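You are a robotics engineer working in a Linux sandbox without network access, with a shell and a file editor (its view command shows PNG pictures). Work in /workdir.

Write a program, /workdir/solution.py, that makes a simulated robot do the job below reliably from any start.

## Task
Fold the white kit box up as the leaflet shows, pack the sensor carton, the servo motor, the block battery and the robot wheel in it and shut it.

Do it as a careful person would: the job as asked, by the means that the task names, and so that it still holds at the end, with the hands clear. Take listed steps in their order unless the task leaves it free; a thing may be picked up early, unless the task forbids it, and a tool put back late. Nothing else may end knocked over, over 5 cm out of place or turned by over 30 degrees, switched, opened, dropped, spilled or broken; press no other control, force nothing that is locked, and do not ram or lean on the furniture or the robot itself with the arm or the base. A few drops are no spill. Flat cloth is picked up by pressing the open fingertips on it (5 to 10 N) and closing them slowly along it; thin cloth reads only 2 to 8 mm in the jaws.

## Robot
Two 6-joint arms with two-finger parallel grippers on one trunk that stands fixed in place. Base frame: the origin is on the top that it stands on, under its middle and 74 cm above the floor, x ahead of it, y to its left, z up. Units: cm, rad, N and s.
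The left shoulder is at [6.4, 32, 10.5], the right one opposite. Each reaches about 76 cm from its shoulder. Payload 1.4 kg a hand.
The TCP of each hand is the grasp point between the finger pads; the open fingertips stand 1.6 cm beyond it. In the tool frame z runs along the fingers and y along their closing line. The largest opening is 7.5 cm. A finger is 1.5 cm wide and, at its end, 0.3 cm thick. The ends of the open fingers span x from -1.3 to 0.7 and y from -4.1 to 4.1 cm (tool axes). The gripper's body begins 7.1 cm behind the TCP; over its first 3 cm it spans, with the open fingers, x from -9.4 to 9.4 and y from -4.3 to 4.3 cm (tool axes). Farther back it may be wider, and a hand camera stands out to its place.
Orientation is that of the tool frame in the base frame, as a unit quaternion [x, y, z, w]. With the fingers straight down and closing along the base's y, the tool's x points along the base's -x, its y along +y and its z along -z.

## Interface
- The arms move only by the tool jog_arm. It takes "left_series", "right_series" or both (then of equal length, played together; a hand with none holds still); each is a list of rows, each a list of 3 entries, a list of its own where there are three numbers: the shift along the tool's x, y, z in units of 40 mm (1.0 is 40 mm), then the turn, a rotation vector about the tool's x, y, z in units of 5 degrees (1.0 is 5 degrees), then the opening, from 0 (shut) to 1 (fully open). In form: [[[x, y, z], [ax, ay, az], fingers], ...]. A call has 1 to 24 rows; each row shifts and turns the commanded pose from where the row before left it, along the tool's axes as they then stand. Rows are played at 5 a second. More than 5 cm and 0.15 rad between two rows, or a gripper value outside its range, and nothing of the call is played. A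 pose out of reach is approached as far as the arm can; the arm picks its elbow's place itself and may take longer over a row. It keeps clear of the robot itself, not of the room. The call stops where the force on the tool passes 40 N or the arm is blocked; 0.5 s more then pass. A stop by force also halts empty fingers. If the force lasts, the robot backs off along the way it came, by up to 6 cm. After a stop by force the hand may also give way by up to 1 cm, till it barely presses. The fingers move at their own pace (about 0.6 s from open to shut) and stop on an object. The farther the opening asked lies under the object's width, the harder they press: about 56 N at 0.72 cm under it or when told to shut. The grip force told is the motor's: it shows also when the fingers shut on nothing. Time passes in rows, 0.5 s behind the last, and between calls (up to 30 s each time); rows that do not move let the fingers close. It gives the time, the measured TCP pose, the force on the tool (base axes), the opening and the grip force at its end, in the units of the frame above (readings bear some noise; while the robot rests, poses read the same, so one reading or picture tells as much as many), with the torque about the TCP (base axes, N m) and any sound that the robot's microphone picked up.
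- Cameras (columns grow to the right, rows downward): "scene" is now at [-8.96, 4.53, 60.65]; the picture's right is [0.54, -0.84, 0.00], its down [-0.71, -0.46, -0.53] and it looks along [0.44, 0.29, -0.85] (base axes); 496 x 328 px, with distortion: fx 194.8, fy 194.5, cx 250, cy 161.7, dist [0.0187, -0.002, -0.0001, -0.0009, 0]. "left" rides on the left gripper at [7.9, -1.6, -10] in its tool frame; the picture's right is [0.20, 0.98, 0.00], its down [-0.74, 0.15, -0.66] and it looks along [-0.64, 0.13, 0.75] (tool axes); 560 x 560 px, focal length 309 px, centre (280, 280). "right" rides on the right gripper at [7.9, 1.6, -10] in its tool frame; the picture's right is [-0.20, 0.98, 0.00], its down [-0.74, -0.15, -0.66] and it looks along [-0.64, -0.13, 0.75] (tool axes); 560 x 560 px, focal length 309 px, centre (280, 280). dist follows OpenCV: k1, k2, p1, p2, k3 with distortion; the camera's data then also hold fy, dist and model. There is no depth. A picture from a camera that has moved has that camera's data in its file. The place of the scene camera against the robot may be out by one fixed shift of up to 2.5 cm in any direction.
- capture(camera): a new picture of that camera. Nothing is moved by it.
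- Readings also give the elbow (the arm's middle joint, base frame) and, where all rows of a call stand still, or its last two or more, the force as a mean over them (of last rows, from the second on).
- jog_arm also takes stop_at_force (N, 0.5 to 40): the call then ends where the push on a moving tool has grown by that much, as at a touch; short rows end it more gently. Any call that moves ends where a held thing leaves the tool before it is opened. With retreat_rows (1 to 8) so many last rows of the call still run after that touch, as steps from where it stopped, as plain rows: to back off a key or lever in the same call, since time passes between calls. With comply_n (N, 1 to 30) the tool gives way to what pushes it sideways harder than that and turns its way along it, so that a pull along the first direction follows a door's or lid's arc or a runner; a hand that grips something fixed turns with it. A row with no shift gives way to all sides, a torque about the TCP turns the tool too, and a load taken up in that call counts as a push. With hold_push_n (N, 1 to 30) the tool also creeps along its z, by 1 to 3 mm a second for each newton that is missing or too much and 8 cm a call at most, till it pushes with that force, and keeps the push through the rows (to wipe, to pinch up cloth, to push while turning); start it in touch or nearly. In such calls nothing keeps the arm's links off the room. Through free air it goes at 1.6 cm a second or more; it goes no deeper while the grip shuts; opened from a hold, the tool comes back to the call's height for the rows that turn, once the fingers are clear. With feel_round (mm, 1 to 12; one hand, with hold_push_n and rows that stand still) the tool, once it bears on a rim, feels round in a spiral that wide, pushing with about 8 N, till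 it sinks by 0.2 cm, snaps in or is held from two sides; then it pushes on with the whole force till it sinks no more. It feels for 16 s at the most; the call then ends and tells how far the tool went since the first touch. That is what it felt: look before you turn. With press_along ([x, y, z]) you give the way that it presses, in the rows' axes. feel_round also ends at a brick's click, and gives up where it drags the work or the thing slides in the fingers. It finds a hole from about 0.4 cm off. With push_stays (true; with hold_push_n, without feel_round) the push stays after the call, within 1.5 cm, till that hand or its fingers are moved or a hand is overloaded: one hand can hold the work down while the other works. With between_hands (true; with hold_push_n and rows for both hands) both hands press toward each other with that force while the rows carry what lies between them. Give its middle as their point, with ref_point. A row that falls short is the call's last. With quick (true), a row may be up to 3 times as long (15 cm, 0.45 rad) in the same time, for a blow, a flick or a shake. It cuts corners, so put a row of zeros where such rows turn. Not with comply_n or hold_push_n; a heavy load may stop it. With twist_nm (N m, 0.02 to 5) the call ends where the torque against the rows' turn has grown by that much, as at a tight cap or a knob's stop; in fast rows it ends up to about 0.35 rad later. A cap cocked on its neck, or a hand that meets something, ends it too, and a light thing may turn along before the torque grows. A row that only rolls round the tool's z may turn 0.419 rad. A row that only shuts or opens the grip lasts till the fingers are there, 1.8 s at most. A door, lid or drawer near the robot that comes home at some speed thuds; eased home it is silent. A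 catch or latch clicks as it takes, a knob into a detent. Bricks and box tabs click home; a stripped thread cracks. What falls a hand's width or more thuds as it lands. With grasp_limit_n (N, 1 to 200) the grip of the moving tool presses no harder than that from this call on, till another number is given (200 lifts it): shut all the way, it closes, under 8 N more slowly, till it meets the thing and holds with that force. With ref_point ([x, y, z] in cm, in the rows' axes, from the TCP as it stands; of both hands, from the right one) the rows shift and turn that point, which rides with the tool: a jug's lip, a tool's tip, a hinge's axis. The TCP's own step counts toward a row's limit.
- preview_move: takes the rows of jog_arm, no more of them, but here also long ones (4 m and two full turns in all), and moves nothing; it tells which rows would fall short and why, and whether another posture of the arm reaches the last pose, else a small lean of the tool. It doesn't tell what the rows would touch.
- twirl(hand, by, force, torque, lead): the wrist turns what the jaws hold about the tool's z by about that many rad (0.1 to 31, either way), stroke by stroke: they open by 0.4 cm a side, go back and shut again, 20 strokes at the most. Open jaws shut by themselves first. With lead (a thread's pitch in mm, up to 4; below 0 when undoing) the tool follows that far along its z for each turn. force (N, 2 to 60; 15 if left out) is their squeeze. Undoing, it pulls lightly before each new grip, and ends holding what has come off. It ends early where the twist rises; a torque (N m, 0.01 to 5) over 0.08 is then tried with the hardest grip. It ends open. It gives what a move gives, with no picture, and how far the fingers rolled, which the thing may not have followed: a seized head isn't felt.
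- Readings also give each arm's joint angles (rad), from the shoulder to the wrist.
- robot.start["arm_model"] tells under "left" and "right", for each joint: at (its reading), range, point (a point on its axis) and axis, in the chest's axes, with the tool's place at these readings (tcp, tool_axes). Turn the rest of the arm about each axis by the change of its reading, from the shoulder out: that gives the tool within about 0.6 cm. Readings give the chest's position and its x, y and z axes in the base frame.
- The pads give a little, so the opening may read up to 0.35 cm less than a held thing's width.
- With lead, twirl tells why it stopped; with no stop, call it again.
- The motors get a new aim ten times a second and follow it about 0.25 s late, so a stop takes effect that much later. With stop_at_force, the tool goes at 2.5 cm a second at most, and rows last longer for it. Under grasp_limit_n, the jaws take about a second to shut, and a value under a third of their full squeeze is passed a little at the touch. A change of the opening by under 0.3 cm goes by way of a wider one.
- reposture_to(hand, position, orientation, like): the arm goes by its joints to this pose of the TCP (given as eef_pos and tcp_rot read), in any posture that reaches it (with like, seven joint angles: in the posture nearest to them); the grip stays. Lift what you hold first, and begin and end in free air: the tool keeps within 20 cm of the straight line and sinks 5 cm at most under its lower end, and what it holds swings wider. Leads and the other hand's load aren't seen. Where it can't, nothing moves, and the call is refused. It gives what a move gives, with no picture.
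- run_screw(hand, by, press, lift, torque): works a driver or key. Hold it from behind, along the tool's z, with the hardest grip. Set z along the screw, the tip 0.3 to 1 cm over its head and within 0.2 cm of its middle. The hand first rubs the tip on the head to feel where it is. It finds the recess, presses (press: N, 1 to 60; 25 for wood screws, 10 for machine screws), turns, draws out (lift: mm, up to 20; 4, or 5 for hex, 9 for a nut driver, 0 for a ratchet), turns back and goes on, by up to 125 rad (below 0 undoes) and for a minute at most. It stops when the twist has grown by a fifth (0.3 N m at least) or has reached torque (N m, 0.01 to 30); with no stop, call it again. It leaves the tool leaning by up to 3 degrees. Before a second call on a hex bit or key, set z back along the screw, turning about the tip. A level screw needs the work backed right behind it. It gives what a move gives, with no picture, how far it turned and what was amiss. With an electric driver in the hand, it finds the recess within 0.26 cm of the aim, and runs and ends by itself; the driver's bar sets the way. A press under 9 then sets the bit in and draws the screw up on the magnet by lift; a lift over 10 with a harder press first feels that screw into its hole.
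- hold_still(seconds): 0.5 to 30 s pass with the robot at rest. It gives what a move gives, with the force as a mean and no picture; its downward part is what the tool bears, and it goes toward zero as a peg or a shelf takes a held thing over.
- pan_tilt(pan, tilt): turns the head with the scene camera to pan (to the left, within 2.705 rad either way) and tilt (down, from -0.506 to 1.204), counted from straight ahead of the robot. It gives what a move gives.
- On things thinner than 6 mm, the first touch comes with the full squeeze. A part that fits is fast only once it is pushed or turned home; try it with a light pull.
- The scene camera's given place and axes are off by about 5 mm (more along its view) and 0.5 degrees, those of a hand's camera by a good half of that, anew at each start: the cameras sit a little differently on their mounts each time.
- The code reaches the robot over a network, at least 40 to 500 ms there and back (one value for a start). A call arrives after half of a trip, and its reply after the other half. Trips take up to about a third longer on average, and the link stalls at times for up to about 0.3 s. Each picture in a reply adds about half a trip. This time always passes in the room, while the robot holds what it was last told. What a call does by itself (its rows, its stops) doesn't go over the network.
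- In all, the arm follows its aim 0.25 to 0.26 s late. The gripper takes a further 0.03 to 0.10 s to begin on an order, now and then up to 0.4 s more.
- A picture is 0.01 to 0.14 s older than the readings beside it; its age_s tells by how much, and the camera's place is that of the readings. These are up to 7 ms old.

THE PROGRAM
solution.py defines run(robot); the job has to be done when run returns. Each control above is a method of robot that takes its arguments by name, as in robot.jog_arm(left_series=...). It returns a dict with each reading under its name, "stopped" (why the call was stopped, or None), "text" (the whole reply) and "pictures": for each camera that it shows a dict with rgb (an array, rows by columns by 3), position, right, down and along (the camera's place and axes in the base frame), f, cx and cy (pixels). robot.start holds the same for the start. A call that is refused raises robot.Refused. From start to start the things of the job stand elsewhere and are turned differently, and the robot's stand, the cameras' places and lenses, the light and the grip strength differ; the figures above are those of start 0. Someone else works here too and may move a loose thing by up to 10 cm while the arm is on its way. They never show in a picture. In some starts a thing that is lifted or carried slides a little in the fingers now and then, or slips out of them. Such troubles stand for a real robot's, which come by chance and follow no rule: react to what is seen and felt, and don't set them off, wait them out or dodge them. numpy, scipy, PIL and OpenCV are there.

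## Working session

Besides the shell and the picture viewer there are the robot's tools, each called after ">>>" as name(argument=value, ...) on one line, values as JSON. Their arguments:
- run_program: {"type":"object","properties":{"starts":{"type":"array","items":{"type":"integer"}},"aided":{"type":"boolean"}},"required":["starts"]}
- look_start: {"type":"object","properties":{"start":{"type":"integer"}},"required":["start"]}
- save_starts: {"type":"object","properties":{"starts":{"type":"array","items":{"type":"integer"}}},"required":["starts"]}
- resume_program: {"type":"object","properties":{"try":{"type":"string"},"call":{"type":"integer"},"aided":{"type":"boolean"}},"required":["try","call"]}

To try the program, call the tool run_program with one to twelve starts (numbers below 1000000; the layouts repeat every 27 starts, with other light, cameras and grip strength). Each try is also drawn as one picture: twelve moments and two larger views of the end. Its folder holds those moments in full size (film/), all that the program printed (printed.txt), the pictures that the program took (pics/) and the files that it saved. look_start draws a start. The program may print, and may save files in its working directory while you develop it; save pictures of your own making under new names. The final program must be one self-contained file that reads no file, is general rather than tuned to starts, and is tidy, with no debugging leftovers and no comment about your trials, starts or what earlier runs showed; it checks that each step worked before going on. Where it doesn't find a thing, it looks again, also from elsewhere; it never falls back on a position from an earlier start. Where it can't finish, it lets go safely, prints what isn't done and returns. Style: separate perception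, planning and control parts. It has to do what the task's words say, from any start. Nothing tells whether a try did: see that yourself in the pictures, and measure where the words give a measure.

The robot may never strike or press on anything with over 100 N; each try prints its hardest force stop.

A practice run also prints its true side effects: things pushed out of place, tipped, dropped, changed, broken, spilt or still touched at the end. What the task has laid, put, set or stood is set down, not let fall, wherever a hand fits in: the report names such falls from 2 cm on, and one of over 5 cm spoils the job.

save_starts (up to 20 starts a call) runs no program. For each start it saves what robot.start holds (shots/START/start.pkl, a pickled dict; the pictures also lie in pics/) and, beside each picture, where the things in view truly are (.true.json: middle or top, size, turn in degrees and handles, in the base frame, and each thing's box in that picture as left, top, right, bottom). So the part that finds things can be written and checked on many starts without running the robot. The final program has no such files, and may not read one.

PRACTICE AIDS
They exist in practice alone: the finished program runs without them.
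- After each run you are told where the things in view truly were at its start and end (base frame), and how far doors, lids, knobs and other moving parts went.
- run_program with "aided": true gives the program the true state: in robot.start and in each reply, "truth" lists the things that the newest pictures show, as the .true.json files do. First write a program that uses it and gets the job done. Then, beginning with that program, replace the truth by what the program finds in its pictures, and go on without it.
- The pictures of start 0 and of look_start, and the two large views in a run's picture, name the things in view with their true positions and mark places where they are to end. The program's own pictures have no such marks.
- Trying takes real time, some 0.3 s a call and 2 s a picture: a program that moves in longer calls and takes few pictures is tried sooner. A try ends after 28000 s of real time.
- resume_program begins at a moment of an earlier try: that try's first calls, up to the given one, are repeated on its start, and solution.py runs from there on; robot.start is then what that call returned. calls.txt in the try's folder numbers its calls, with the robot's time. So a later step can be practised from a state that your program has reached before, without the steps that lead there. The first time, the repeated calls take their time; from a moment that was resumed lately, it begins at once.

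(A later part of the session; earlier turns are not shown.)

>>> resume_program(try="015_start6", call=26, aided=true)

```text
start 6: the program ran to its end; ended at 341 s after 94 calls; force stops 0; side effects: kit box front is still touched; picture: runs/019_start6/film.png
truly, at the start (base frame, cm): white kit box middle [25.6, -11.7, 0.2], turned 101.0 degrees; sensor carton middle [29.9, 18.9, 1.3], turned -109.0 degrees; white kit box inside top [25.5, -11.7, 0.3], turned 101.0 degrees; servo motor middle [21.8, 22.3, 1.4], turned -118.0 degrees; block battery middle [25.2, 30.4, 1.3], turned -107.0 degrees; robot wheel middle [33.1, 27.1, 1.3], turned -113.0 degrees; white kit box left front ear middle [36.8, -20.2, 0.2], turned to -0.0 degrees (shut 90.0, open 0.0); kit tray middle [27.5, 24.6, 0.6], turned -113.0 degrees; white kit box left side middle [27.7, -22.0, 0.2], turned to -0.0 degrees (shut 90.0, open 0.0); white kit box front wall middle [34.5, -9.9, 0.2], turned to -0.0 degrees (shut 90.0, open 0.0); white kit box wall top middle [37.1, -9.4, 0.2], turned to -0.0 degrees (shut 90.0, open 0.0); white kit box inner wall middle [39.7, -8.9, 0.2], turned to 0.0 degrees (shut 90.0, open 0.0); white kit box left back ear middle [18.9, -23.8, 0.2], turned to 0.0 degrees (shut 90.0, open 0.0); white kit box back wall middle [16.8, -13.5, 0.2], turned to -0.0 degrees (shut 90.0, open 0.0); white kit box right front ear middle [32.6, 0.4, 0.2], turned to -0.0 degrees (shut 90.0, open 0.0); white kit box left lid wing middle [10.1, -24.5, 0.2], turned to 0.0 degrees (shut 90.0, open 0.0)
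truly, at the end (base frame, cm): white kit box middle [24.5, -10.0, 0.2], turned 94.0 degrees; sensor carton middle [29.9, 18.9, 1.3], turned -109.0 degrees; white kit box inside top [24.3, -10.0, 0.3], turned 94.0 degrees; servo motor middle [21.8, 22.3, 1.4], turned -118.0 degrees; block battery middle [25.2, 30.4, 1.3], turned -107.0 degrees; robot wheel middle [33.1, 27.1, 1.3], turned -113.0 degrees; white kit box left front ear middle [34.3, -17.8, 2.5], turned to -1.3 degrees (shut 90.0, open 0.0); white kit box wall top middle [36.2, -9.2, 0.1], turned to 0.7 degrees (shut 90.0, open 0.0); white kit box front wall middle [33.5, -9.4, 0.2], turned to -0.1 degrees (shut 90.0, open 0.0); white kit box left back ear middle [16.1, -18.9, 2.5], turned to 1.1 degrees (shut 90.0, open 0.0); white kit box inner wall middle [38.8, -9.0, 0.2], turned to 0.6 degrees (shut 90.0, open 0.0); white kit box left side middle [25.1, -18.4, 2.5], turned to 83.7 degrees (shut 90.0, open 0.0); white kit box back wall middle [15.5, -10.6, 0.2], turned to -0.1 degrees (shut 90.0, open 0.0); white kit box right front ear middle [30.4, -2.4, 3.8], turned to 88.6 degrees (shut 90.0, open 0.0); white kit box left lid wing middle [7.4, -20.6, 0.2], turned to 0.1 degrees (shut 90.0, open 0.0); white kit box lid middle [7.0, -11.1, 0.2], turned to 0.1 degrees (shut 90.0, open 0.0)
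truly, parts that move: white kit box left front ear turns from 90 (shut) to 0 (open) degrees: -0 at the start, -12.6 to 1.5 on the way, -1.3 at the end; white kit box left side turns from 90 (shut) to 0 (open) degrees: -0 at the start, -0 to 140.5 on the way, 83.7 at the end; white kit box front wall turns from 90 (shut) to 0 (open) degrees: -0 at the start, -0.9 to 0.2 on the way, -0.1 at the end; white kit box wall top turns from 90 (shut) to 0 (open) degrees: -0 at the start, -0.4 to 0.7 on the way, 0.7 at the end; white kit box inner wall turns from 90 (shut) to 0 (open) degrees: 0 at the start, 0 to 0.8 on the way, 0.6 at the end; white kit box left back ear turns from 90 (shut) to 0 (open) degrees: 0 at the start, -12.5 to 1.4 on the way, 1.1 at the end; white kit box back wall turns from 90 (shut) to 0 (open) degrees: -0 at the start, -0.1 to 0.2 on the way, -0.1 at the end; white kit box right front ear turns from 90 (shut) to 0 (open) degrees: -0 at the start, -3.5 to 172 on the way, 88.6 at the end
89  0.28] g0 
touch   t64 [0.1 9.5 0.1] F[  1.   0. -18.] w7.11 [ 0.11 13.04 -0.04] [0.06 5.93 0.25] g16  box [25.6, -11.5, 0.2] 102.0 t0
lifted  t66 [0.1 9.  1.5] F[  0.   1. -16.] w6.63 [ 0.09 12.09  2.7 ] [0.07 5.92 0.28] g8 S+=37
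left    t68 [-0.2  9.4  5.6] F[ 0. -1.  2.] w7.33 S+=13
ready   t75 [1.5 r -1 0] 
down    t76 [-0.  -9.9  0.1] F[ -0.  -1. -23.] w7.26 [-0.03 -6.28  0.19] [ -0.05 -13.54   0.01] g0 
touch   t82 [-0.  -9.7  0.1] F[ -0.   0. -22.] w6.39 [-0.03 -6.51  0.16] [ -0.02 -12.9    0.01] g11  box [25.7, -11.9, 0.2] 101.0 t0
lifted  t84 [-0.  -9.3  1.4] F[  0.  -2. -17.] w5.84 [-0.03 -6.59  0.24] [ -0.05 -11.99   2.48] g7 S-=33 box [25.7, -11.8, 0.2] 102.0 t0
left    t86 [ 0.2 -9.7  5.5] F[-0.  2.  5.] w7.30 S-=11
ready   t115 [2.7 l [1. 0.] [ 0. 28.]] hold [0. 0.] lean 15 
bent    t119 [-0.6  5.4  2.7] F[-0. -5. -8.] w0.00 S+=137 fe+=-4 be+=-4 box [25.7, -11.8, 0.1] 102.0 t0
left    t121 [-0.8 10.6  6.5] F[1. 3. 5.] w0.00 S+=70 fe+=-1 be+=-1 box [25.7, -11.8, 0.2] 102.0 t0
ready   t148 [2.7 r [ 1. -0.] [  0. -28.]] hold [0. 0.] lean 15 
bent    t152 [-0.5 -5.6  2.5] F[ -0.   7. -11.] w0.01 S-=138 fe-=-6 be-=-6 box [25.7, -11.8, 0.1] 101.0 t0
held    t167 [-0.5 -5.4  2.4] F[ -1.   7. -10.] w0.01 S-=140 fe-=-13 be-=-12 box [25.6, -11.7, 0.1] 101.0 t0
left    t169 [ -0.5 -10.5   6.7] F[ 0. -2.  4.] w0.01 S-=84 fe-=-1 be-=-1 box [25.6, -11.7, 0.2] 101.0 t0
ready   t211 [2.6 l -30 [0. 0.]] hold [14.  0.] lean 30  box [25.6, -11.8, 0.2] 101.0 t0
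bent    t216 [1.5 9.2 2.7] F[-0.  1.  1.] w0.00 S+=44 fe+=172
  look l True (81, 128) S+69~1(54) fe+85~1(89)
left    t218 [8.6 6.5 7.2] F[-0.  0.  2.] w0.00 S+=54 fe+=89 box [25.6, -11.7, 0.2] 101.0 t0
ready   t247 [2.7 r 0 [0. 0.]] hold [14.  6.] lean 15 
bent    t251 [ 2.4 -8.6  3.2] F[ 1. -0.  0.] w0.01 fe-=2 box [24.4, -9.9, 0.2] 94.0 t0
held    t266 [ 2.3 -8.7  3.2] F[ 1. -0.  0.] w0.01 
  look r False (25, 144) fe-88~12(0)
left    t268 [ 8.1 -6.1  6.6] F[1. 0. 6.] w0.01  box [24.5, -10.0, 0.2] 94.0 t0
  look l False (12, 178) 
ready   t299 [2.6 l 30 [0. 0.]] hold [ 0. -5.] lean 15 S+=38 be+=-3
bent    t304 [-3.6 10.9  2.6] F[ 0. -0. -0.] w0.00 S+=54 be+=-2
  look l False (12, 226) be+88~12(-2)
left    t306 [-8.4  8.3  6.6] F[-1.  0.  4.] w0.00 
  look r True (235, 254) fe--5~3(0)
ready   t335 [2.4 r 60 [0. 0.]] hold [ 9. -6.] lean 15 
bent    t339 [-3.5 -8.6  3.7] F[ 1. -0. -4.] w0.01 S-=101 fe-=-1 be-=1
  look r True (242, 278) be-90~1(1)
left    t341 [-7.6 -6.7  6.9] F[-2.  2.  8.] w0.01 S-=84
```

```bash
cd /workdir; G=xxx T=70 ./last.sh | head -24
```

```text
20:57:04
runs/019_start6
ready   t57 [1.5 r 1 0]  box [25.6, -11.7, 0.2] 101.0 t0
down    t58 [-0.1  9.6  0.1] F[ -0.   1. -20.] w7.47 [-0.07 13.35 -0.1 ] [-0.08  5.89  0.28] g0 
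touch   t64 [0.1 9.5 0.1] F[  1.   0. -18.] w7.11 [ 0.11 13.04 -0.04] [0.06 5.93 0.25] g16  box [25.6, -11.5, 0.2] 102.0 t0
lifted  t66 [0.1 9.  1.5] F[  0.   1. -16.] w6.63 [ 0.09 12.09  2.7 ] [0.07 5.92 0.28] g8 S+=37
left    t68 [-0.2  9.4  5.6] F[ 0. -1.  2.] w7.33 S+=13
ready   t75 [1.5 r -1 0] 
down    t76 [-0.  -9.9  0.1] F[ -0.  -1. -23.] w7.26 [-0.03 -6.28  0.19] [ -0.05 -13.54   0.01] g0 
touch   t82 [-0.  -9.7  0.1] F[ -0.   0. -22.] w6.39 [-0.03 -6.51  0.16] [ -0.02 -12.9    0.01] g11  box [25.7, -11.9, 0.2] 101.0 t0
lifted  t84 [-0.  -9.3  1.4] F[  0.  -2. -17.] w5.84 [-0.03 -6.59  0.24] [ -0.05 -11.99   2.48] g7 S-=33 box [25.7, -11.8, 0.2] 102.0 t0
left    t86 [ 0.2 -9.7  5.5] F[-0.  2.  5.] w7.30 S-=11
ready   t115 [2.7 l [1. 0.] [ 0. 28.]] hold [0. 0.] lean 15 
bent    t119 [-0.6  5.4  2.7] F[-0. -5. -8.] w0.00 S+=137 fe+=-4 be+=-4 box [25.7, -11.8, 0.1] 102.0 t0
left    t121 [-0.8 10.6  6.5] F[1. 3. 5.] w0.00 S+=70 fe+=-1 be+=-1 box [25.7, -11.8, 0.2] 102.0 t0
ready   t148 [2.7 r [ 1. -0.] [  0. -28.]] hold [0. 0.] lean 15 
bent    t152 [-0.5 -5.6  2.5] F[ -0.   7. -11.] w0.01 S-=138 fe-=-6 be-=-6 box [25.7, -11.8, 0.1] 101.0 t0
held    t167 [-0.5 -5.4  2.4] F[ -1.   7. -10.] w0.01 S-=140 fe-=-13 be-=-12 box [25.6, -11.7, 0.1] 101.0 t0
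left    t169 [ -0.5 -10.5   6.7] F[ 0. -2.  4.] w0.01 S-=84 fe-=-1 be-=-1 box [25.6, -11.7, 0.2] 101.0 t0
ready   t211 [2.6 l -30 [0. 0.]] hold [14.  0.] lean 30  box [25.6, -11.8, 0.2] 101.0 t0
bent    t216 [1.5 9.2 2.7] F[-0.  1.  1.] w0.00 S+=44 fe+=172
  look l True (81, 128) S+69~1(54) fe+85~1(89)
left    t218 [8.6 6.5 7.2] F[-0.  0.  2.] w0.00 S+=54 fe+=89 box [25.6, -11.7, 0.2] 101.0 t0
ready   t247 [2.7 r 0 [0. 0.]] hold [14.  6.] lean 15 
```

```bash
cd /workdir; ls runs/019_start6/film runs/019_start6/pics | tr '\n' ' '; python3 - <<'E'
import pickle,numpy as np
L=pickle.load(open('runs/019_start6/log.pkl','rb'))
for i,(n,k,o) in enumerate(L):
    if 'left_eef_pos' in o and 215<o['time']<255: print(i,n,o['time'],o['left_eef_pos'],o['left_ft_force'],o['right_eef_pos'],o['right_ft_force'],[(t['centre'],t['yaw']) for t in o['truth'] if t['name']=='white kit box'])
E
```

```text
runs/019_start6/film: 00_50s.png 01_64s.png 02_76s.png 03_107s.png 04_121s.png 05_143s.png 06_167s.png 07_209s.png 08_251s.png 09_284s.png 10_316s.png 11_341s.png  runs/019_start6/pics: 035_right.json 035_right.png 037_right.json 037_right.png 045_right.json 045_right.png 048_right.json 048_right.png 059_right.json 059_right.png 064_left.json 064_left.png 071_left.json 071_left.png 079_right.json 079_right.png 089_right.json 089_right.png 096_left.json 096_left.png 104_left.json 104_left.png 111_right.json 111_right.png 121_right.json 121_right.png 128_left.json 128_left.png 136_left.json 136_left.png 143_right.json 143_right.png 150_right.json 150_right.png 53 jog_arm 215.5 [24.22, -3.58, 5.19] [4.0, -4.2, 0.6] [39.43, -9.96, 1.16] [2.0, -1.7, 18.1] [([25.6, -11.8, 0.2], 101.0)]
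54 jog_arm 217.5 [31.79, -3.73, 9.61] [-5.3, 2.6, -2.0] [39.43, -9.96, 1.16] [1.1, -2.6, 18.9] [([25.6, -11.7, 0.2], 101.0)]
56 jog_arm 234.8 [31.9, -3.76, 9.73] [-1.7, 1.3, -0.9] [39.41, -9.46, 6.67] [-0.6, 0.0, -3.0] [([25.6, -11.7, 0.2], 101.0)]
57 jog_arm 236.9 [31.9, -3.76, 9.73] [-1.5, 1.0, -0.7] [35.49, -33.05, 20.59] [0.4, -0.2, -0.9] [([25.6, -11.7, 0.2], 101.0)]
58 jog_arm 238.4 [37.97, -2.87, 8.1] [-7.9, 4.3, -2.0] [35.47, -33.12, 20.61] [0.3, 0.5, 0.2] [([25.6, -11.7, 0.2], 101.0)]
59 jog_arm 240.8 [37.42, -2.75, 2.04] [-1.1, -0.4, 17.7] [35.46, -33.12, 20.6] [1.7, 0.7, 1.0] [([25.6, -11.7, 0.2], 101.0)]
60 jog_arm 242.4 [37.5, -2.65, 2.05] [1.4, -1.7, 15.8] [36.46, -19.83, 8.58] [-5.1, -1.3, -0.9] [([25.6, -11.7, 0.2], 101.0)]
62 jog_arm 244.3 [37.46, -2.68, 2.04] [0.7, -0.7, 17.0] [36.46, -20.1, 4.87] [-0.3, 0.0, 1.2] [([25.6, -11.7, 0.2], 101.0)]
63 jog_arm 245.1 [37.46, -2.68, 2.04] [1.2, -1.3, 16.3] [36.43, -20.01, 4.6] [-3.7, -0.8, -0.9] [([25.6, -11.7, 0.2], 101.0)]
64 jog_arm 245.8 [37.46, -2.68, 2.04] [0.3, -0.1, 16.1] [36.44, -19.99, 4.71] [1.6, 0.5, -0.9] [([25.6, -11.7, 0.2], 101.0)]
65 jog_arm 246.6 [37.46, -2.68, 2.04] [0.9, -0.8, 17.4] [36.52, -20.1, 4.81] [-0.5, 0.2, -1.4] [([25.6, -11.7, 0.2], 101.0)]
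66 jog_arm 250.8 [37.42, -2.66, 2.04] [0.4, 0.8, 15.6] [29.91, -19.71, 4.87] [3.0, 0.8, 0.2] [([24.4, -9.9, 0.2], 94.0)]
```

```bash
cd /workdir; python3 tools/mont.py view/a.png 3 0.8 runs/019_start6/pics/111_right.png runs/019_start6/pics/121_right.png runs/019_start6/film/08_251s.png
```

```text
(no output)
```

View /workdir/view/a.png

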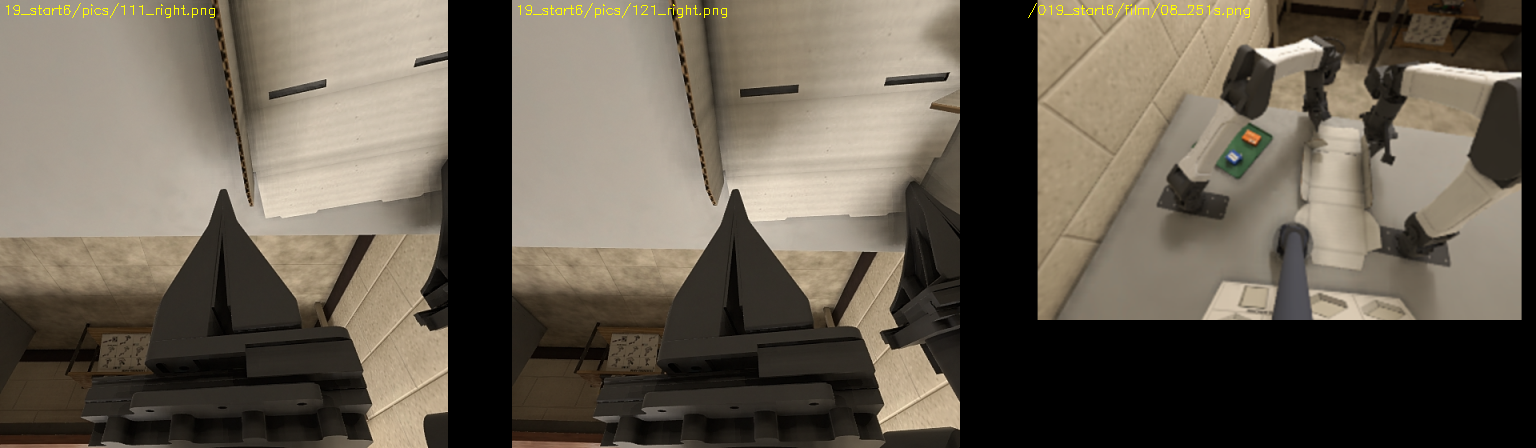

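```bash
cd /workdir; python3 - <<'E'
s=open('/workdir/src/c_shapes.py').read()
i=s.index('def ear_path')
s=s[:i]+'''def ear_path(angles, name, blades, lean):
    """One finger sweeps an ear round; the other comes up outside the side, and they press the ear against it."""
    ahead, s = (1 if name[0] == 'front ear' else -1), name[1]
    axes = hanging(blades * ahead * X, lean)
    finger = -int(np.sign(axes[1, 1] * s))

    def at(angle, **how):
        opening = np.interp(angle, (110, 165), (FULL_OPENING, 4))
        return push_on(name, {**angles, name: angle}, (ahead * 10.9, s * 12.3), -s * Y, 1.5, axes, opening=opening, finger=finger, **how)

    start = angles[name]
    arc = [at(a, force=CREASE * 4.2 * a / 4) for a in np.linspace(start, 160, int((160 - start) / 10) + 2)]
    ready, clear = at(start, gap=1.0), at(70, gap=0.6)
    shut = Stop([at(165).place[0], s * 8.0, at(165).place[2]], axes, 0.0)
    return [[from_above(ready, 7), ready], arc, [shut.but(opening=2.0), shut.but(opening=0.8), shut.but(opening=0.8), shut],
            [shut.but(opening=2.0)] + [at(a) for a in np.linspace(150, 90, 4)] + [clear, from_above(clear, 7)]]
'''
open('/workdir/src/c_shapes.py','w').write(s)
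E
cat > exp/p3.py <<'E'
SIM=dict(box=(25.6,-11.7,101),angles={'right side':70,'left side':84})
def ear(d,name,wait,steps=False):
    options=[(np.linalg.norm(lean)/50+(b<0)*.7,(b,lean)) for b in (1,-1) for lean in leans((-20,-10,0,10,20),(-8,0,8),X)]
    states=[{**d.angles,name:a} for a in np.linspace(d.angles[name],168,4)]
    h,(arc,shut,leave)=d.begin(lambda *o:ear_path(d.angles,name,*o),options,states,('bottom','back wall','front wall'),np.array([6*(1 if name[0][0]=='f' else -1),8*name[1],0]))
    if steps:
        for i in range(0,len(arc),2): d.follow(h,arc[i:i+2]); d.note('step',h)
    else: d.follow(h,arc); d.note('bent',h)
    d.follow(h,shut,20); d.note('shut',h)
    if wait: d.arms.wait(wait); d.note('held',h)
    d.follow(h,leave,200); d.E.expect(name,88,12); d.E.expect(('side',name[1]),d.angles['side',name[1]],8); d.look(h); d.note('left',h); d.mark(SHORT[name])
def main(d):
    d.SHOW=('shut',)
    ear(d,('front ear',-1),0,True); ear(d,('front ear',1),5); ear(d,('back ear',1),0); ear(d,('back ear',-1),0)
E
time python3 mim/go.py exp/p3.py
```

```text
--- {} None
ready   t12 [2.8 r 1 [0. 0.]] hold [0. 5.] lean 15 S+=70 S-=84
step    t13 [ 11.1 -12.    2.8] F[-1.  0.  0.] w7.50 S-=86 fe-=11
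step    t14 [ 10.9 -10.6   2.9] F[-0.  0.  1.] w7.50 S-=88 fe-=28
step    t15 [10.  -9.3  3.1] F[0. 1. 0.] w7.50 fe-=48
step    t16 [ 8.7 -8.5  3.1] F[-0.  1.  0.] w7.50 S-=87 fe-=68
step    t17 [ 7.3 -8.2  3.2] F[-1.  0. -0.] w7.50 fe-=87
step    t18 [ 6.  -8.2  3.2] F[-1.  0. -0.] w7.50 fe-=105
step    t19 [ 4.9 -8.4  3.2] F[-1. -0. -1.] w6.72 S-=85 fe-=123
step    t20 [ 4.1 -8.6  3.1] F[-2. -1. -1.] w5.52 S-=83 fe-=138
step    t21 [ 3.5 -9.1  3.1] F[-1. -2. -1.] w4.32 S-=78 fe-=155
shut    t23 [ 3.2 -8.1  3. ] F[-1.  1. -1.] w0.30 S-=91 fe-=180
left    t25 [ 9.4 -8.5  7.3] F[-0. -0.  1.] w7.50 S-=84 fe-=90
ready   t39 [2.8 l 1 [0. 0.]] hold [ 9. -6.] lean 15 
bent    t44 [ 3.3 10.2  3.3] F[-2.  0. -2.] w4.32 S+=63 fe+=160
shut    t45 [2.8 8.1 3.4] F[-2. -1. -2.] w0.30 S+=90 fe+=180
held    t50 [2.8 8.1 3.4] F[-2. -1. -2.] w0.30 
left    t52 [9.6 9.9 7. ] F[-0.  0.  1.] w7.50 S+=70 fe+=90
ready   t60 [2.3 l 1 [20.  0.]] hold [ 9. -6.] lean 15 
bent    t64 [-3.2 10.1  3.6] F[ 1.  1. -4.] w4.32 S+=64 be+=159
shut    t65 [-2.8  8.2  3.3] F[ 1.  0. -1.] w0.30 S+=90 be+=180
left    t67 [-9.7  9.6  7.6] F[-0.  0.  1.] w7.50 S+=70 be+=90Traceback (most recent call last):
  File "/tmp/mimsrc.py", line 1291, in ear
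    h,(arc,shut,leave)=d.begin(lambda *o:ear_path(d.angles,name,*o),options,states,('bottom','back wall','front wall'),np.array([6*(1 if name[0][0]=='f' else -1),8*name[1],0]))
                       ~~~~~~~^^^^^^^^^^^^^^^^^^^^^^^^^^^^^^^^^^^^^^^^^^^^^^^^^^^^^^^^^^^^^^^^^^^^^^^^^^^^^^^^^^^^^^^^^^^^^^^^^^^^^^^^^^^^^^^^^^^^^^^^^^^^^^^^^^^^^^^^^^^^^^^^^^
  File "/tmp/mimsrc.py", line 1119, in begin
    raise Failed('the two hands do not reach it together')
Failed: the two hands do not reach it together

real	0m37.044s
user	0m30.061s
sys	0m5.809s
```

```bash
cd /workdir; ls; wc -l src/*.py dev/*.py exp/*.py mim/*.py tools/*.py; cat mk.sh last.sh
```

```text
__pycache__
dev
exp
last.sh
mim
mk.sh
pics
runs
shots
solution.py
src
start0
tools
view
   195 src/a_geometry.py
   334 src/b_track.py
   168 src/c_plan.py
   120 src/c_shapes.py
    83 src/c_zplanner.py
   114 src/d_control.py
   161 src/e_job.py
   124 dev/ctl.py
   111 dev/harness.py
    59 dev/kin.py
    26 exp/e1.py
    22 exp/e2.py
    24 exp/e3.py
    17 exp/e4.py
    23 exp/e5.py
    17 exp/e6.py
    48 exp/lib.py
    29 exp/p1.py
    12 exp/p2.py
    14 exp/p3.py
    19 exp/probe.py
     5 exp/t.py
    11 mim/go.py
   165 mim/sim.py
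    59 tools/ba.py
    19 tools/keep.py
    16 tools/logs.py
    14 tools/mont.py
    18 tools/rect.py
     6 tools/resume.py
     3 tools/src.py
  2036 total
#!/bin/bash
cat src/[a-e]_*.py dev/harness.py "$@" > solution.py; python3 -m py_compile solution.py
#!/bin/bash
n=$(ls -d runs/* | tail -1 | cut -c6-8); date +%T
for d in runs/${n}_*; do echo $d; grep -v '^\.\.\.\.' $d/printed.txt | grep -v "${G:-^  look . True}" | tail -${T:-60} | cut -c1-${W:-190}; done
```

```bash
cd /workdir; cat src/a_geometry.py src/c_shapes.py
```

```text
"""Folds the kit box, packs the four parts into it and shuts it.

Lengths are in cm, angles of hinges in degrees, other angles in rad. The box frame has u toward the
front wall, v to the left of that and z up, with its origin on the table under the middle of the bottom.
"""
import functools
import itertools

import cv2
import numpy as np
from scipy.ndimage import map_coordinates
from scipy.sparse.csgraph import dijkstra
from scipy.spatial import ConvexHull
from scipy.spatial.transform import Rotation

# ======================================================================================================
# Models: the arms, the hands and the box
# ======================================================================================================

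HANDS = ('left', 'right')
SIDE = {'left': 1, 'right': -1}
OTHER = {'left': 'right', 'right': 'left'}
X, Y, Z = np.eye(3)


def unit(v):
    v = np.asarray(v, float)
    return v / (np.linalg.norm(v, axis=-1, keepdims=True) + 1e-12)


def skew(v):
    return np.array([[0, -v[2], v[1]], [v[2], 0, -v[0]], [-v[1], v[0], 0]])


def turn(axis, angle):
    """Rotation matrices about a unit axis, for one angle or an array of them."""
    k, a = skew(axis), np.asarray(angle, float)[..., None, None]
    return np.eye(3) + np.sin(a) * k + (1 - np.cos(a)) * (k @ k)


def from_rotvec(w):
    return Rotation.from_rotvec(w).as_matrix()


def to_rotvec(R):
    return Rotation.from_matrix(R).as_rotvec()


def frame(fingers, closing):
    """The tool's axes for these directions of the fingers and of their closing line."""
    z = unit(fingers)
    y = unit(np.asarray(closing, float) - z * (z @ closing))
    return np.array([skew(y) @ z, y, z]).T


JOINT_MIN = np.array([-2.583, -1.536, 0.035, -1.536, 0.035, -2.059])
JOINT_MAX = np.array([3.019, 2.059, 3.054, 1.536, 3.107, 2.059])
JOINT_STIFFNESS = np.array([80, 80, 80, 10.5, 10.5, 10.5])
JOINT_LAG = np.radians([0.28, 0.55, 0.5, 0.52, 0.52, 0.4])
UPPER_ARM, FOREARM, WRIST = 26.4, np.array([24.5, 0, 6.0]), 7.4
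WRIST_TO_TCP = np.array([4.4, 0, 16.63])
FLANGE = turn(Y, np.pi / 2)
FULL_OPENING = 7.5
TIP_Z = 1.6


def shoulder(hand):
    return np.array([6.0, 30.0 * SIDE[hand], 10.5])


def arm_chain(hand, q):
    """Points on the six joint axes, these axes, and the TCP's position and axes."""
    s, q = -SIDE[hand], np.moveaxis(np.asarray(q, float), -1, 0)
    base = turn(Z, s * q[0])
    upper = base @ turn(Y, q[1])
    fore = upper @ turn(Y, q[2] - np.pi / 2)
    link = fore @ turn(Y, q[3])
    wrist = link @ turn(Z, -s * (q[4] - np.pi / 2))
    R = wrist @ turn(X, s * q[5]) @ FLANGE
    points = [shoulder(hand) + 0 * base[..., 0], shoulder(hand) + 2 * base[..., 0]]
    points.append(points[-1] + UPPER_ARM * upper[..., 2])
    points.append(points[-1] + fore @ FOREARM)
    points += [points[-1] + WRIST * link[..., 0]] * 2
    axes = [s * base[..., 2], base[..., 1], base[..., 1], base[..., 1], -s * link[..., 2], s * wrist[..., 0]]
    return points, axes, points[-1] + R @ WRIST_TO_TCP, R


def forward(hand, q):
    return arm_chain(hand, q)[2:]


def inverse(hand, p, R):
    """Joint angles for TCP poses, and their margin to the nearest limit (negative: out of reach)."""
    s = -SIDE[hand]
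    w = p - R @ WRIST_TO_TCP - shoulder(hand)
    azimuth = np.arctan2(w[..., 1], w[..., 0])
    M = turn(Z, -azimuth) @ R @ FLANGE.T
    yaw = np.arcsin(np.clip(M[..., 1, 0], -1, 1))
    pitch = (np.arctan2(-M[..., 2, 0], M[..., 0, 0]) + np.pi / 2) % (2 * np.pi) - np.pi / 2
    N = turn(Z, -yaw) @ turn(Y, -pitch) @ M
    out = np.hypot(w[..., 0], w[..., 1]) - 2 - WRIST * np.cos(pitch)
    up = w[..., 2] + WRIST * np.sin(pitch)
    span, fore = np.hypot(out, up), np.linalg.norm(FOREARM)
    bend = np.arccos(np.clip((span ** 2 - UPPER_ARM ** 2 - fore ** 2) / (2 * UPPER_ARM * fore), -1, 1))
    lift = np.arctan2(out, up) - np.arctan2(fore * np.sin(bend), UPPER_ARM + fore * np.cos(bend))
    elbow = bend + np.arctan2(FOREARM[2], FOREARM[0])
    q = np.stack([s * azimuth, lift, elbow, pitch - lift - elbow + np.pi / 2, np.pi / 2 - s * yaw,
                  s * np.arctan2(N[..., 2, 1], N[..., 1, 1])], -1)
    margin = np.minimum(np.minimum(q - JOINT_MIN, JOINT_MAX - q).min(-1), (UPPER_ARM + fore - span) / 8)
    return q, margin


def jacobian(hand, q, at):
    """Motion (rows: shift, turn) of the tool at the place `at` for each joint (columns)."""
    points, axes, _, _ = arm_chain(hand, q)
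    return np.array([np.r_[np.cross(a, at - p), a] for p, a in zip(points, axes)]).T


def fingertip(finger, opening):
    """The end of a finger (+1 or -1; 0 for the point between them) in the tool frame."""
    return np.array([0.1, finger * opening / 2, TIP_Z])


# Cross-sections of a finger from its tip back: z, x of the back edge, and its thickness.
FINGER_SECTIONS = ((1.6, -0.5, 0.22), (-1.45, -3.8, 0.62), (-3.3, -6.3, 1.45), (-4.4, -9.2, 1.9), (-7.1, -9.4, 2.7))
FINGER_FRONT = 0.7


class Panel:
    """A rigid piece of the blank: its outline lying flat, its hinge and the edges that are cut."""

    def __init__(self, parent, pivot, axis, outline, cuts):
        self.parent, self.outline = parent, np.array(outline, float)
        self.pivot, self.axis = np.array([*pivot, CARD / 2]), np.array([*axis, 0.0])
        ends = np.roll(self.outline, -1, 0)
        normals = unit((ends - self.outline) @ [[0, -1], [1, 0]])
        self.normals = normals * np.sign(((self.outline - self.outline.mean(0)) * normals).sum(1))[:, None]
        self.cuts = [(self.outline[i], ends[i], self.normals[i]) for i in cuts]


CARD = 0.3
HALF_WIDTH, HALF_LENGTH, WALL = 8.15, 6.66, 4.69


def blank_panels():
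    def both(half):
        return half + [(u, -v) for u, v in half[::-1]]

    panels = {
        'bottom': Panel(None, (0, 0), (0, 0), both([(6.66, 8.15), (-6.66, 8.15)]), ()),
        'front wall': Panel('bottom', (6.66, 0), (0, -1), both([(11.35, 8.27), (7.2, 8.27), (6.66, 8.15)]), (0, 4)),
        'wall top': Panel('front wall', (11.35, 0), (0, -1), both([(12.03, 7.85), (11.35, 7.88)]), ()),
        'inner wall': Panel('wall top', (12.03, 0), (0, -1), both([(16.4, 7.55), (12.03, 7.85)]), (0, 2)),
        'back wall': Panel('bottom', (-6.66, 0), (0, 1), both([(-6.66, 8.14), (-11.38, 8.14)]), (0, 2)),
        'lid': Panel('back wall', (-11.38, 0), (0, 1), both([(-11.38, 7.72), (-23.63, 7.72)]), ()),
        'flap': Panel('lid', (-23.63, 0), (0, 1), both([(-23.63, 7.17), (-27.48, 6.08)]), (0, 1, 2)),
    }
    panels['inner wall'].cuts.append((np.array([16.4, -2.75]), np.array([16.4, 2.75]), X[:2]))
    for s in (1, -1):
        m = np.array([1, s])
        panels['side', s] = Panel('bottom', m * (0, 8.15), (s, 0),
                                  m * [(6.33, 8.15), (6.33, 12.84), (-6.33, 12.84), (-6.33, 8.15)], (1,))
        panels['front ear', s] = Panel(('side', s), m * (6.33, 10), (0, -1), m * [
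            (6.33, 8.47), (12.24, 8.47), (12.24, 11.62), (10.25, 12.64), (6.33, 12.64)], range(4))
        panels['back ear', s] = Panel(('side', s), m * (-6.33, 10), (0, 1), m * [
            (-6.33, 8.48), (-11.78, 8.48), (-11.78, 11.62), (-9.78, 12.65), (-6.33, 12.65)], range(4))
        panels['wing', s] = Panel('lid', m * (-17, 7.72), (s, 0), m * [
            (-12.1, 7.72), (-12.2, 8.45), (-12.75, 9.25), (-13.6, 10.0), (-14.8, 10.8), (-16.35, 11.55),
            (-21.45, 11.53), (-22.85, 7.72)], range(7))
        panels['inner wall'].cuts.append((m * (16.72, 2.9), m * (16.72, 6.05), X[:2]))
        panels['bottom'].cuts += [(m * (5.76, 2.58), m * (5.76, 6.32), X[:2]), (m * (6.24, 2.58), m * (6.24, 6.32), -X[:2])]
    return panels


PANELS = blank_panels()
HINGES = [name for name in PANELS if name != 'bottom']


@functools.lru_cache(maxsize=4096)
def bent(name, angle):
    panel = PANELS[name]
    R = turn(panel.axis, np.radians(angle))
    return R, panel.pivot - R @ panel.pivot


def placement(name, angles):
    """The rotation and the shift that take a panel from the flat blank to its place in the box frame."""
    if name == 'bottom':
        return np.eye(3), np.zeros(3)
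    (R, t), (S, u) = placement(PANELS[name].parent, angles), bent(name, float(angles.get(name, 0)))
    return R @ S, t + R @ u


def fold(angles):
    return {name: placement(name, angles) for name in PANELS}


# ------------------------------------------------------------------------------------------------------
# The hands' paths for each fold, in the box frame. A path is a list of legs, each a list of stops: the
# first leg leads from a hover to just short of the card, the last one away from it.
# ------------------------------------------------------------------------------------------------------

CREASE = 0.012  # N cm that a crease resists with, for each cm of its length and each degree of bending


def level(degrees):
    return np.array([np.cos(np.radians(degrees)), np.sin(np.radians(degrees)), 0])


def hanging(blades, lean=(0, 0, 0)):
    """Tool axes with the fingers down and their blades toward `blades`; the wrist then leans by `lean` degrees."""
    return from_rotvec(np.radians(skew(Z) @ lean)) @ frame(-Z, skew(Z) @ blades)


def leans(along, across, out):
    """Leans of the wrist along the direction `out` and across it."""
    return [a * out + b * np.cross(Z, out) for a in along for b in across]


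def flank(axes, direction, opening, finger):
    """The line along a finger, or along both shut fingers, that leads in this direction.

    Gives its end at the tip, in the tool frame, and its slope toward the tip, in the box frame.
    """
    points = []
    for z, back, thick in FINGER_SECTIONS[:2]:
        half = np.array([(FINGER_FRONT - back) / 2, thick / (1 + abs(finger)), 0])
        rim = half * (direction @ axes)
        middle = np.array([FINGER_FRONT - half[0], finger * (opening + thick) / 2, z])
        points.append(middle + half * rim / np.hypot(np.linalg.norm(rim), 0.1 * half[0]))
    slope = points[0] - points[1]
    return points[0], axes @ slope / slope[2]


def push_on(name, angles, rim, inward, bite, axes, force=0.0, gap=0.0, opening=0.0, finger=0):
    """A finger on the outside of a panel, `bite` past the place `rim` on its edge (as the blank lies flat)."""
    R, t = placement(name, angles)
    outside = -R[:, 2]
    point, slope = flank(axes, -outside, opening, finger)
    off_face = max(slope @ outside, 0)
    away = unit(outside - slope * off_face / (slope @ slope))
    depth = slope if off_face > 0 else R @ inward + R @ np.cross(inward, Z) * (slope @ R @ np.cross(inward, Z))
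    place = R @ [*rim, 0] + t + bite * depth + gap * away
    place[2] = max(place[2], 0.1)
    return Stop(place, axes, opening, point, -force * away)


def from_above(stop, height):
    return stop.but(place=stop.place * [1, 1, 0] + max(height, stop.place[2] + 1.5) * Z, force=np.zeros(3))


class Pinch:
    """One finger pins the card short of a crease while the other lifts the edge beyond it by friction."""

    def __init__(self, crease, out, length, inset, finger, sway=0):
        self.anchor, self.out, self.finger = np.array([*crease, CARD]) - inset * out, out, finger
        self.length, self.inset, self.sway = length, inset, turn(out, np.radians(sway))

    def edge(self, angle):
        a = np.radians(angle)
        return np.array([self.inset + self.length * np.cos(a), self.length * np.sin(a)]) + CARD / 2 * np.array([np.sin(a), -1 - np.cos(a)])

    def stop(self, tilt, opening, press=0.0, share=0.0, asked=None):
        axes = self.sway @ frame(self.out * np.sin(tilt) - Z * np.cos(tilt), self.out * self.finger)
        between_tips = self.finger * opening * share * Y
        return Stop(self.anchor + axes @ between_tips, axes, opening if asked is None else asked,
                    fingertip(-self.finger, opening) + between_tips, -press * Z)

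    def path(self, start, end):
        flat = np.arctan2(-CARD, self.edge(start)[0])
        bite = self.edge(start) @ [-np.sin(flat), np.cos(flat)]
        edges = [self.edge(angle) for angle in np.linspace(start, end, 6)]
        tilts = [np.arctan2(e[1], e[0]) - np.arcsin(bite / np.linalg.norm(e)) for e in edges]
        spans = [e @ [np.cos(tilt), np.sin(tilt)] for e, tilt in zip(edges, tilts)]
        wide, tight = min(spans[0] + 0.45, FULL_OPENING), spans[-1] - 1.2
        ready, seated = self.stop(flat, wide), flat - 0.012
        free = self.stop(tilts[-1], FULL_OPENING)
        return [[ready.shifted(6 * Z), ready.shifted(0.6 * Z)],
                through([ready.shifted(0.6 * Z), ready, self.stop(seated, wide, 20, 0.25)]),
                [self.stop(seated, wide - 1, 20, 0.25, asked) for asked in (wide - 0.8, tight)],
                [self.stop(tilt, span, 20, 0, tight) for tilt, span in zip(tilts[1:], spans[1:])],
                [self.stop(tilts[-1], spans[-1] + more, press) for more, press in ((0.4, 18), (0.7, 14), (0.9, 9), (0.9, 4))] +
                [free.shifted(0.3 * Z), free.shifted(4 * Z)]]


def side_path(angles, s, blades, lean, end=145):
    """Takes a side that is off the table up and well past upright, so that it springs back to upright."""
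    name, axes = ('side', s), hanging(blades, lean)

    def at(angle, **how):
        return push_on(name, {**angles, name: angle}, (0, s * 12.84), -s * Y, 1.2, axes, **how)

    start = angles[name]
    arc = [at(a, force=2 + CREASE * 12.7 * a / 5) for a in np.linspace(start, end, int((end - start) / 9) + 2)]
    back = [at(a, force=CREASE * 12.7 * (a - 80) / 2.5) for a in np.linspace(end, 80, 6)[1:]]
    ready, clear = at(start, gap=0.9), at(70, gap=0.8)
    return [[from_above(ready, 7), ready], arc, back + [clear, from_above(clear, 7)]]


def ear_path(angles, name, blades, lean):
    """One finger sweeps an ear round; the other comes up outside the side, and they press the ear against it."""
    ahead, s = (1 if name[0] == 'front ear' else -1), name[1]
    axes = hanging(blades * ahead * X, lean)
    finger = -int(np.sign(axes[1, 1] * s))

    def at(angle, **how):
        opening = np.interp(angle, (110, 165), (FULL_OPENING, 4))
        return push_on(name, {**angles, name: angle}, (ahead * 10.9, s * 12.3), -s * Y, 1.5, axes, opening=opening, finger=finger, **how)

    start = angles[name]
    arc = [at(a, force=CREASE * 4.2 * a / 4) for a in np.linspace(start, 160, int((160 - start) / 10) + 2)]
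    ready, clear = at(start, gap=1.0), at(70, gap=0.6)
    shut = Stop([at(165).place[0], s * 8.0, at(165).place[2]], axes, 0.0)
    return [[from_above(ready, 7), ready], arc, [shut.but(opening=2.0), shut.but(opening=0.8), shut.but(opening=0.8), shut],
            [shut.but(opening=2.0)] + [at(a) for a in np.linspace(150, 90, 4)] + [clear, from_above(clear, 7)]]
```

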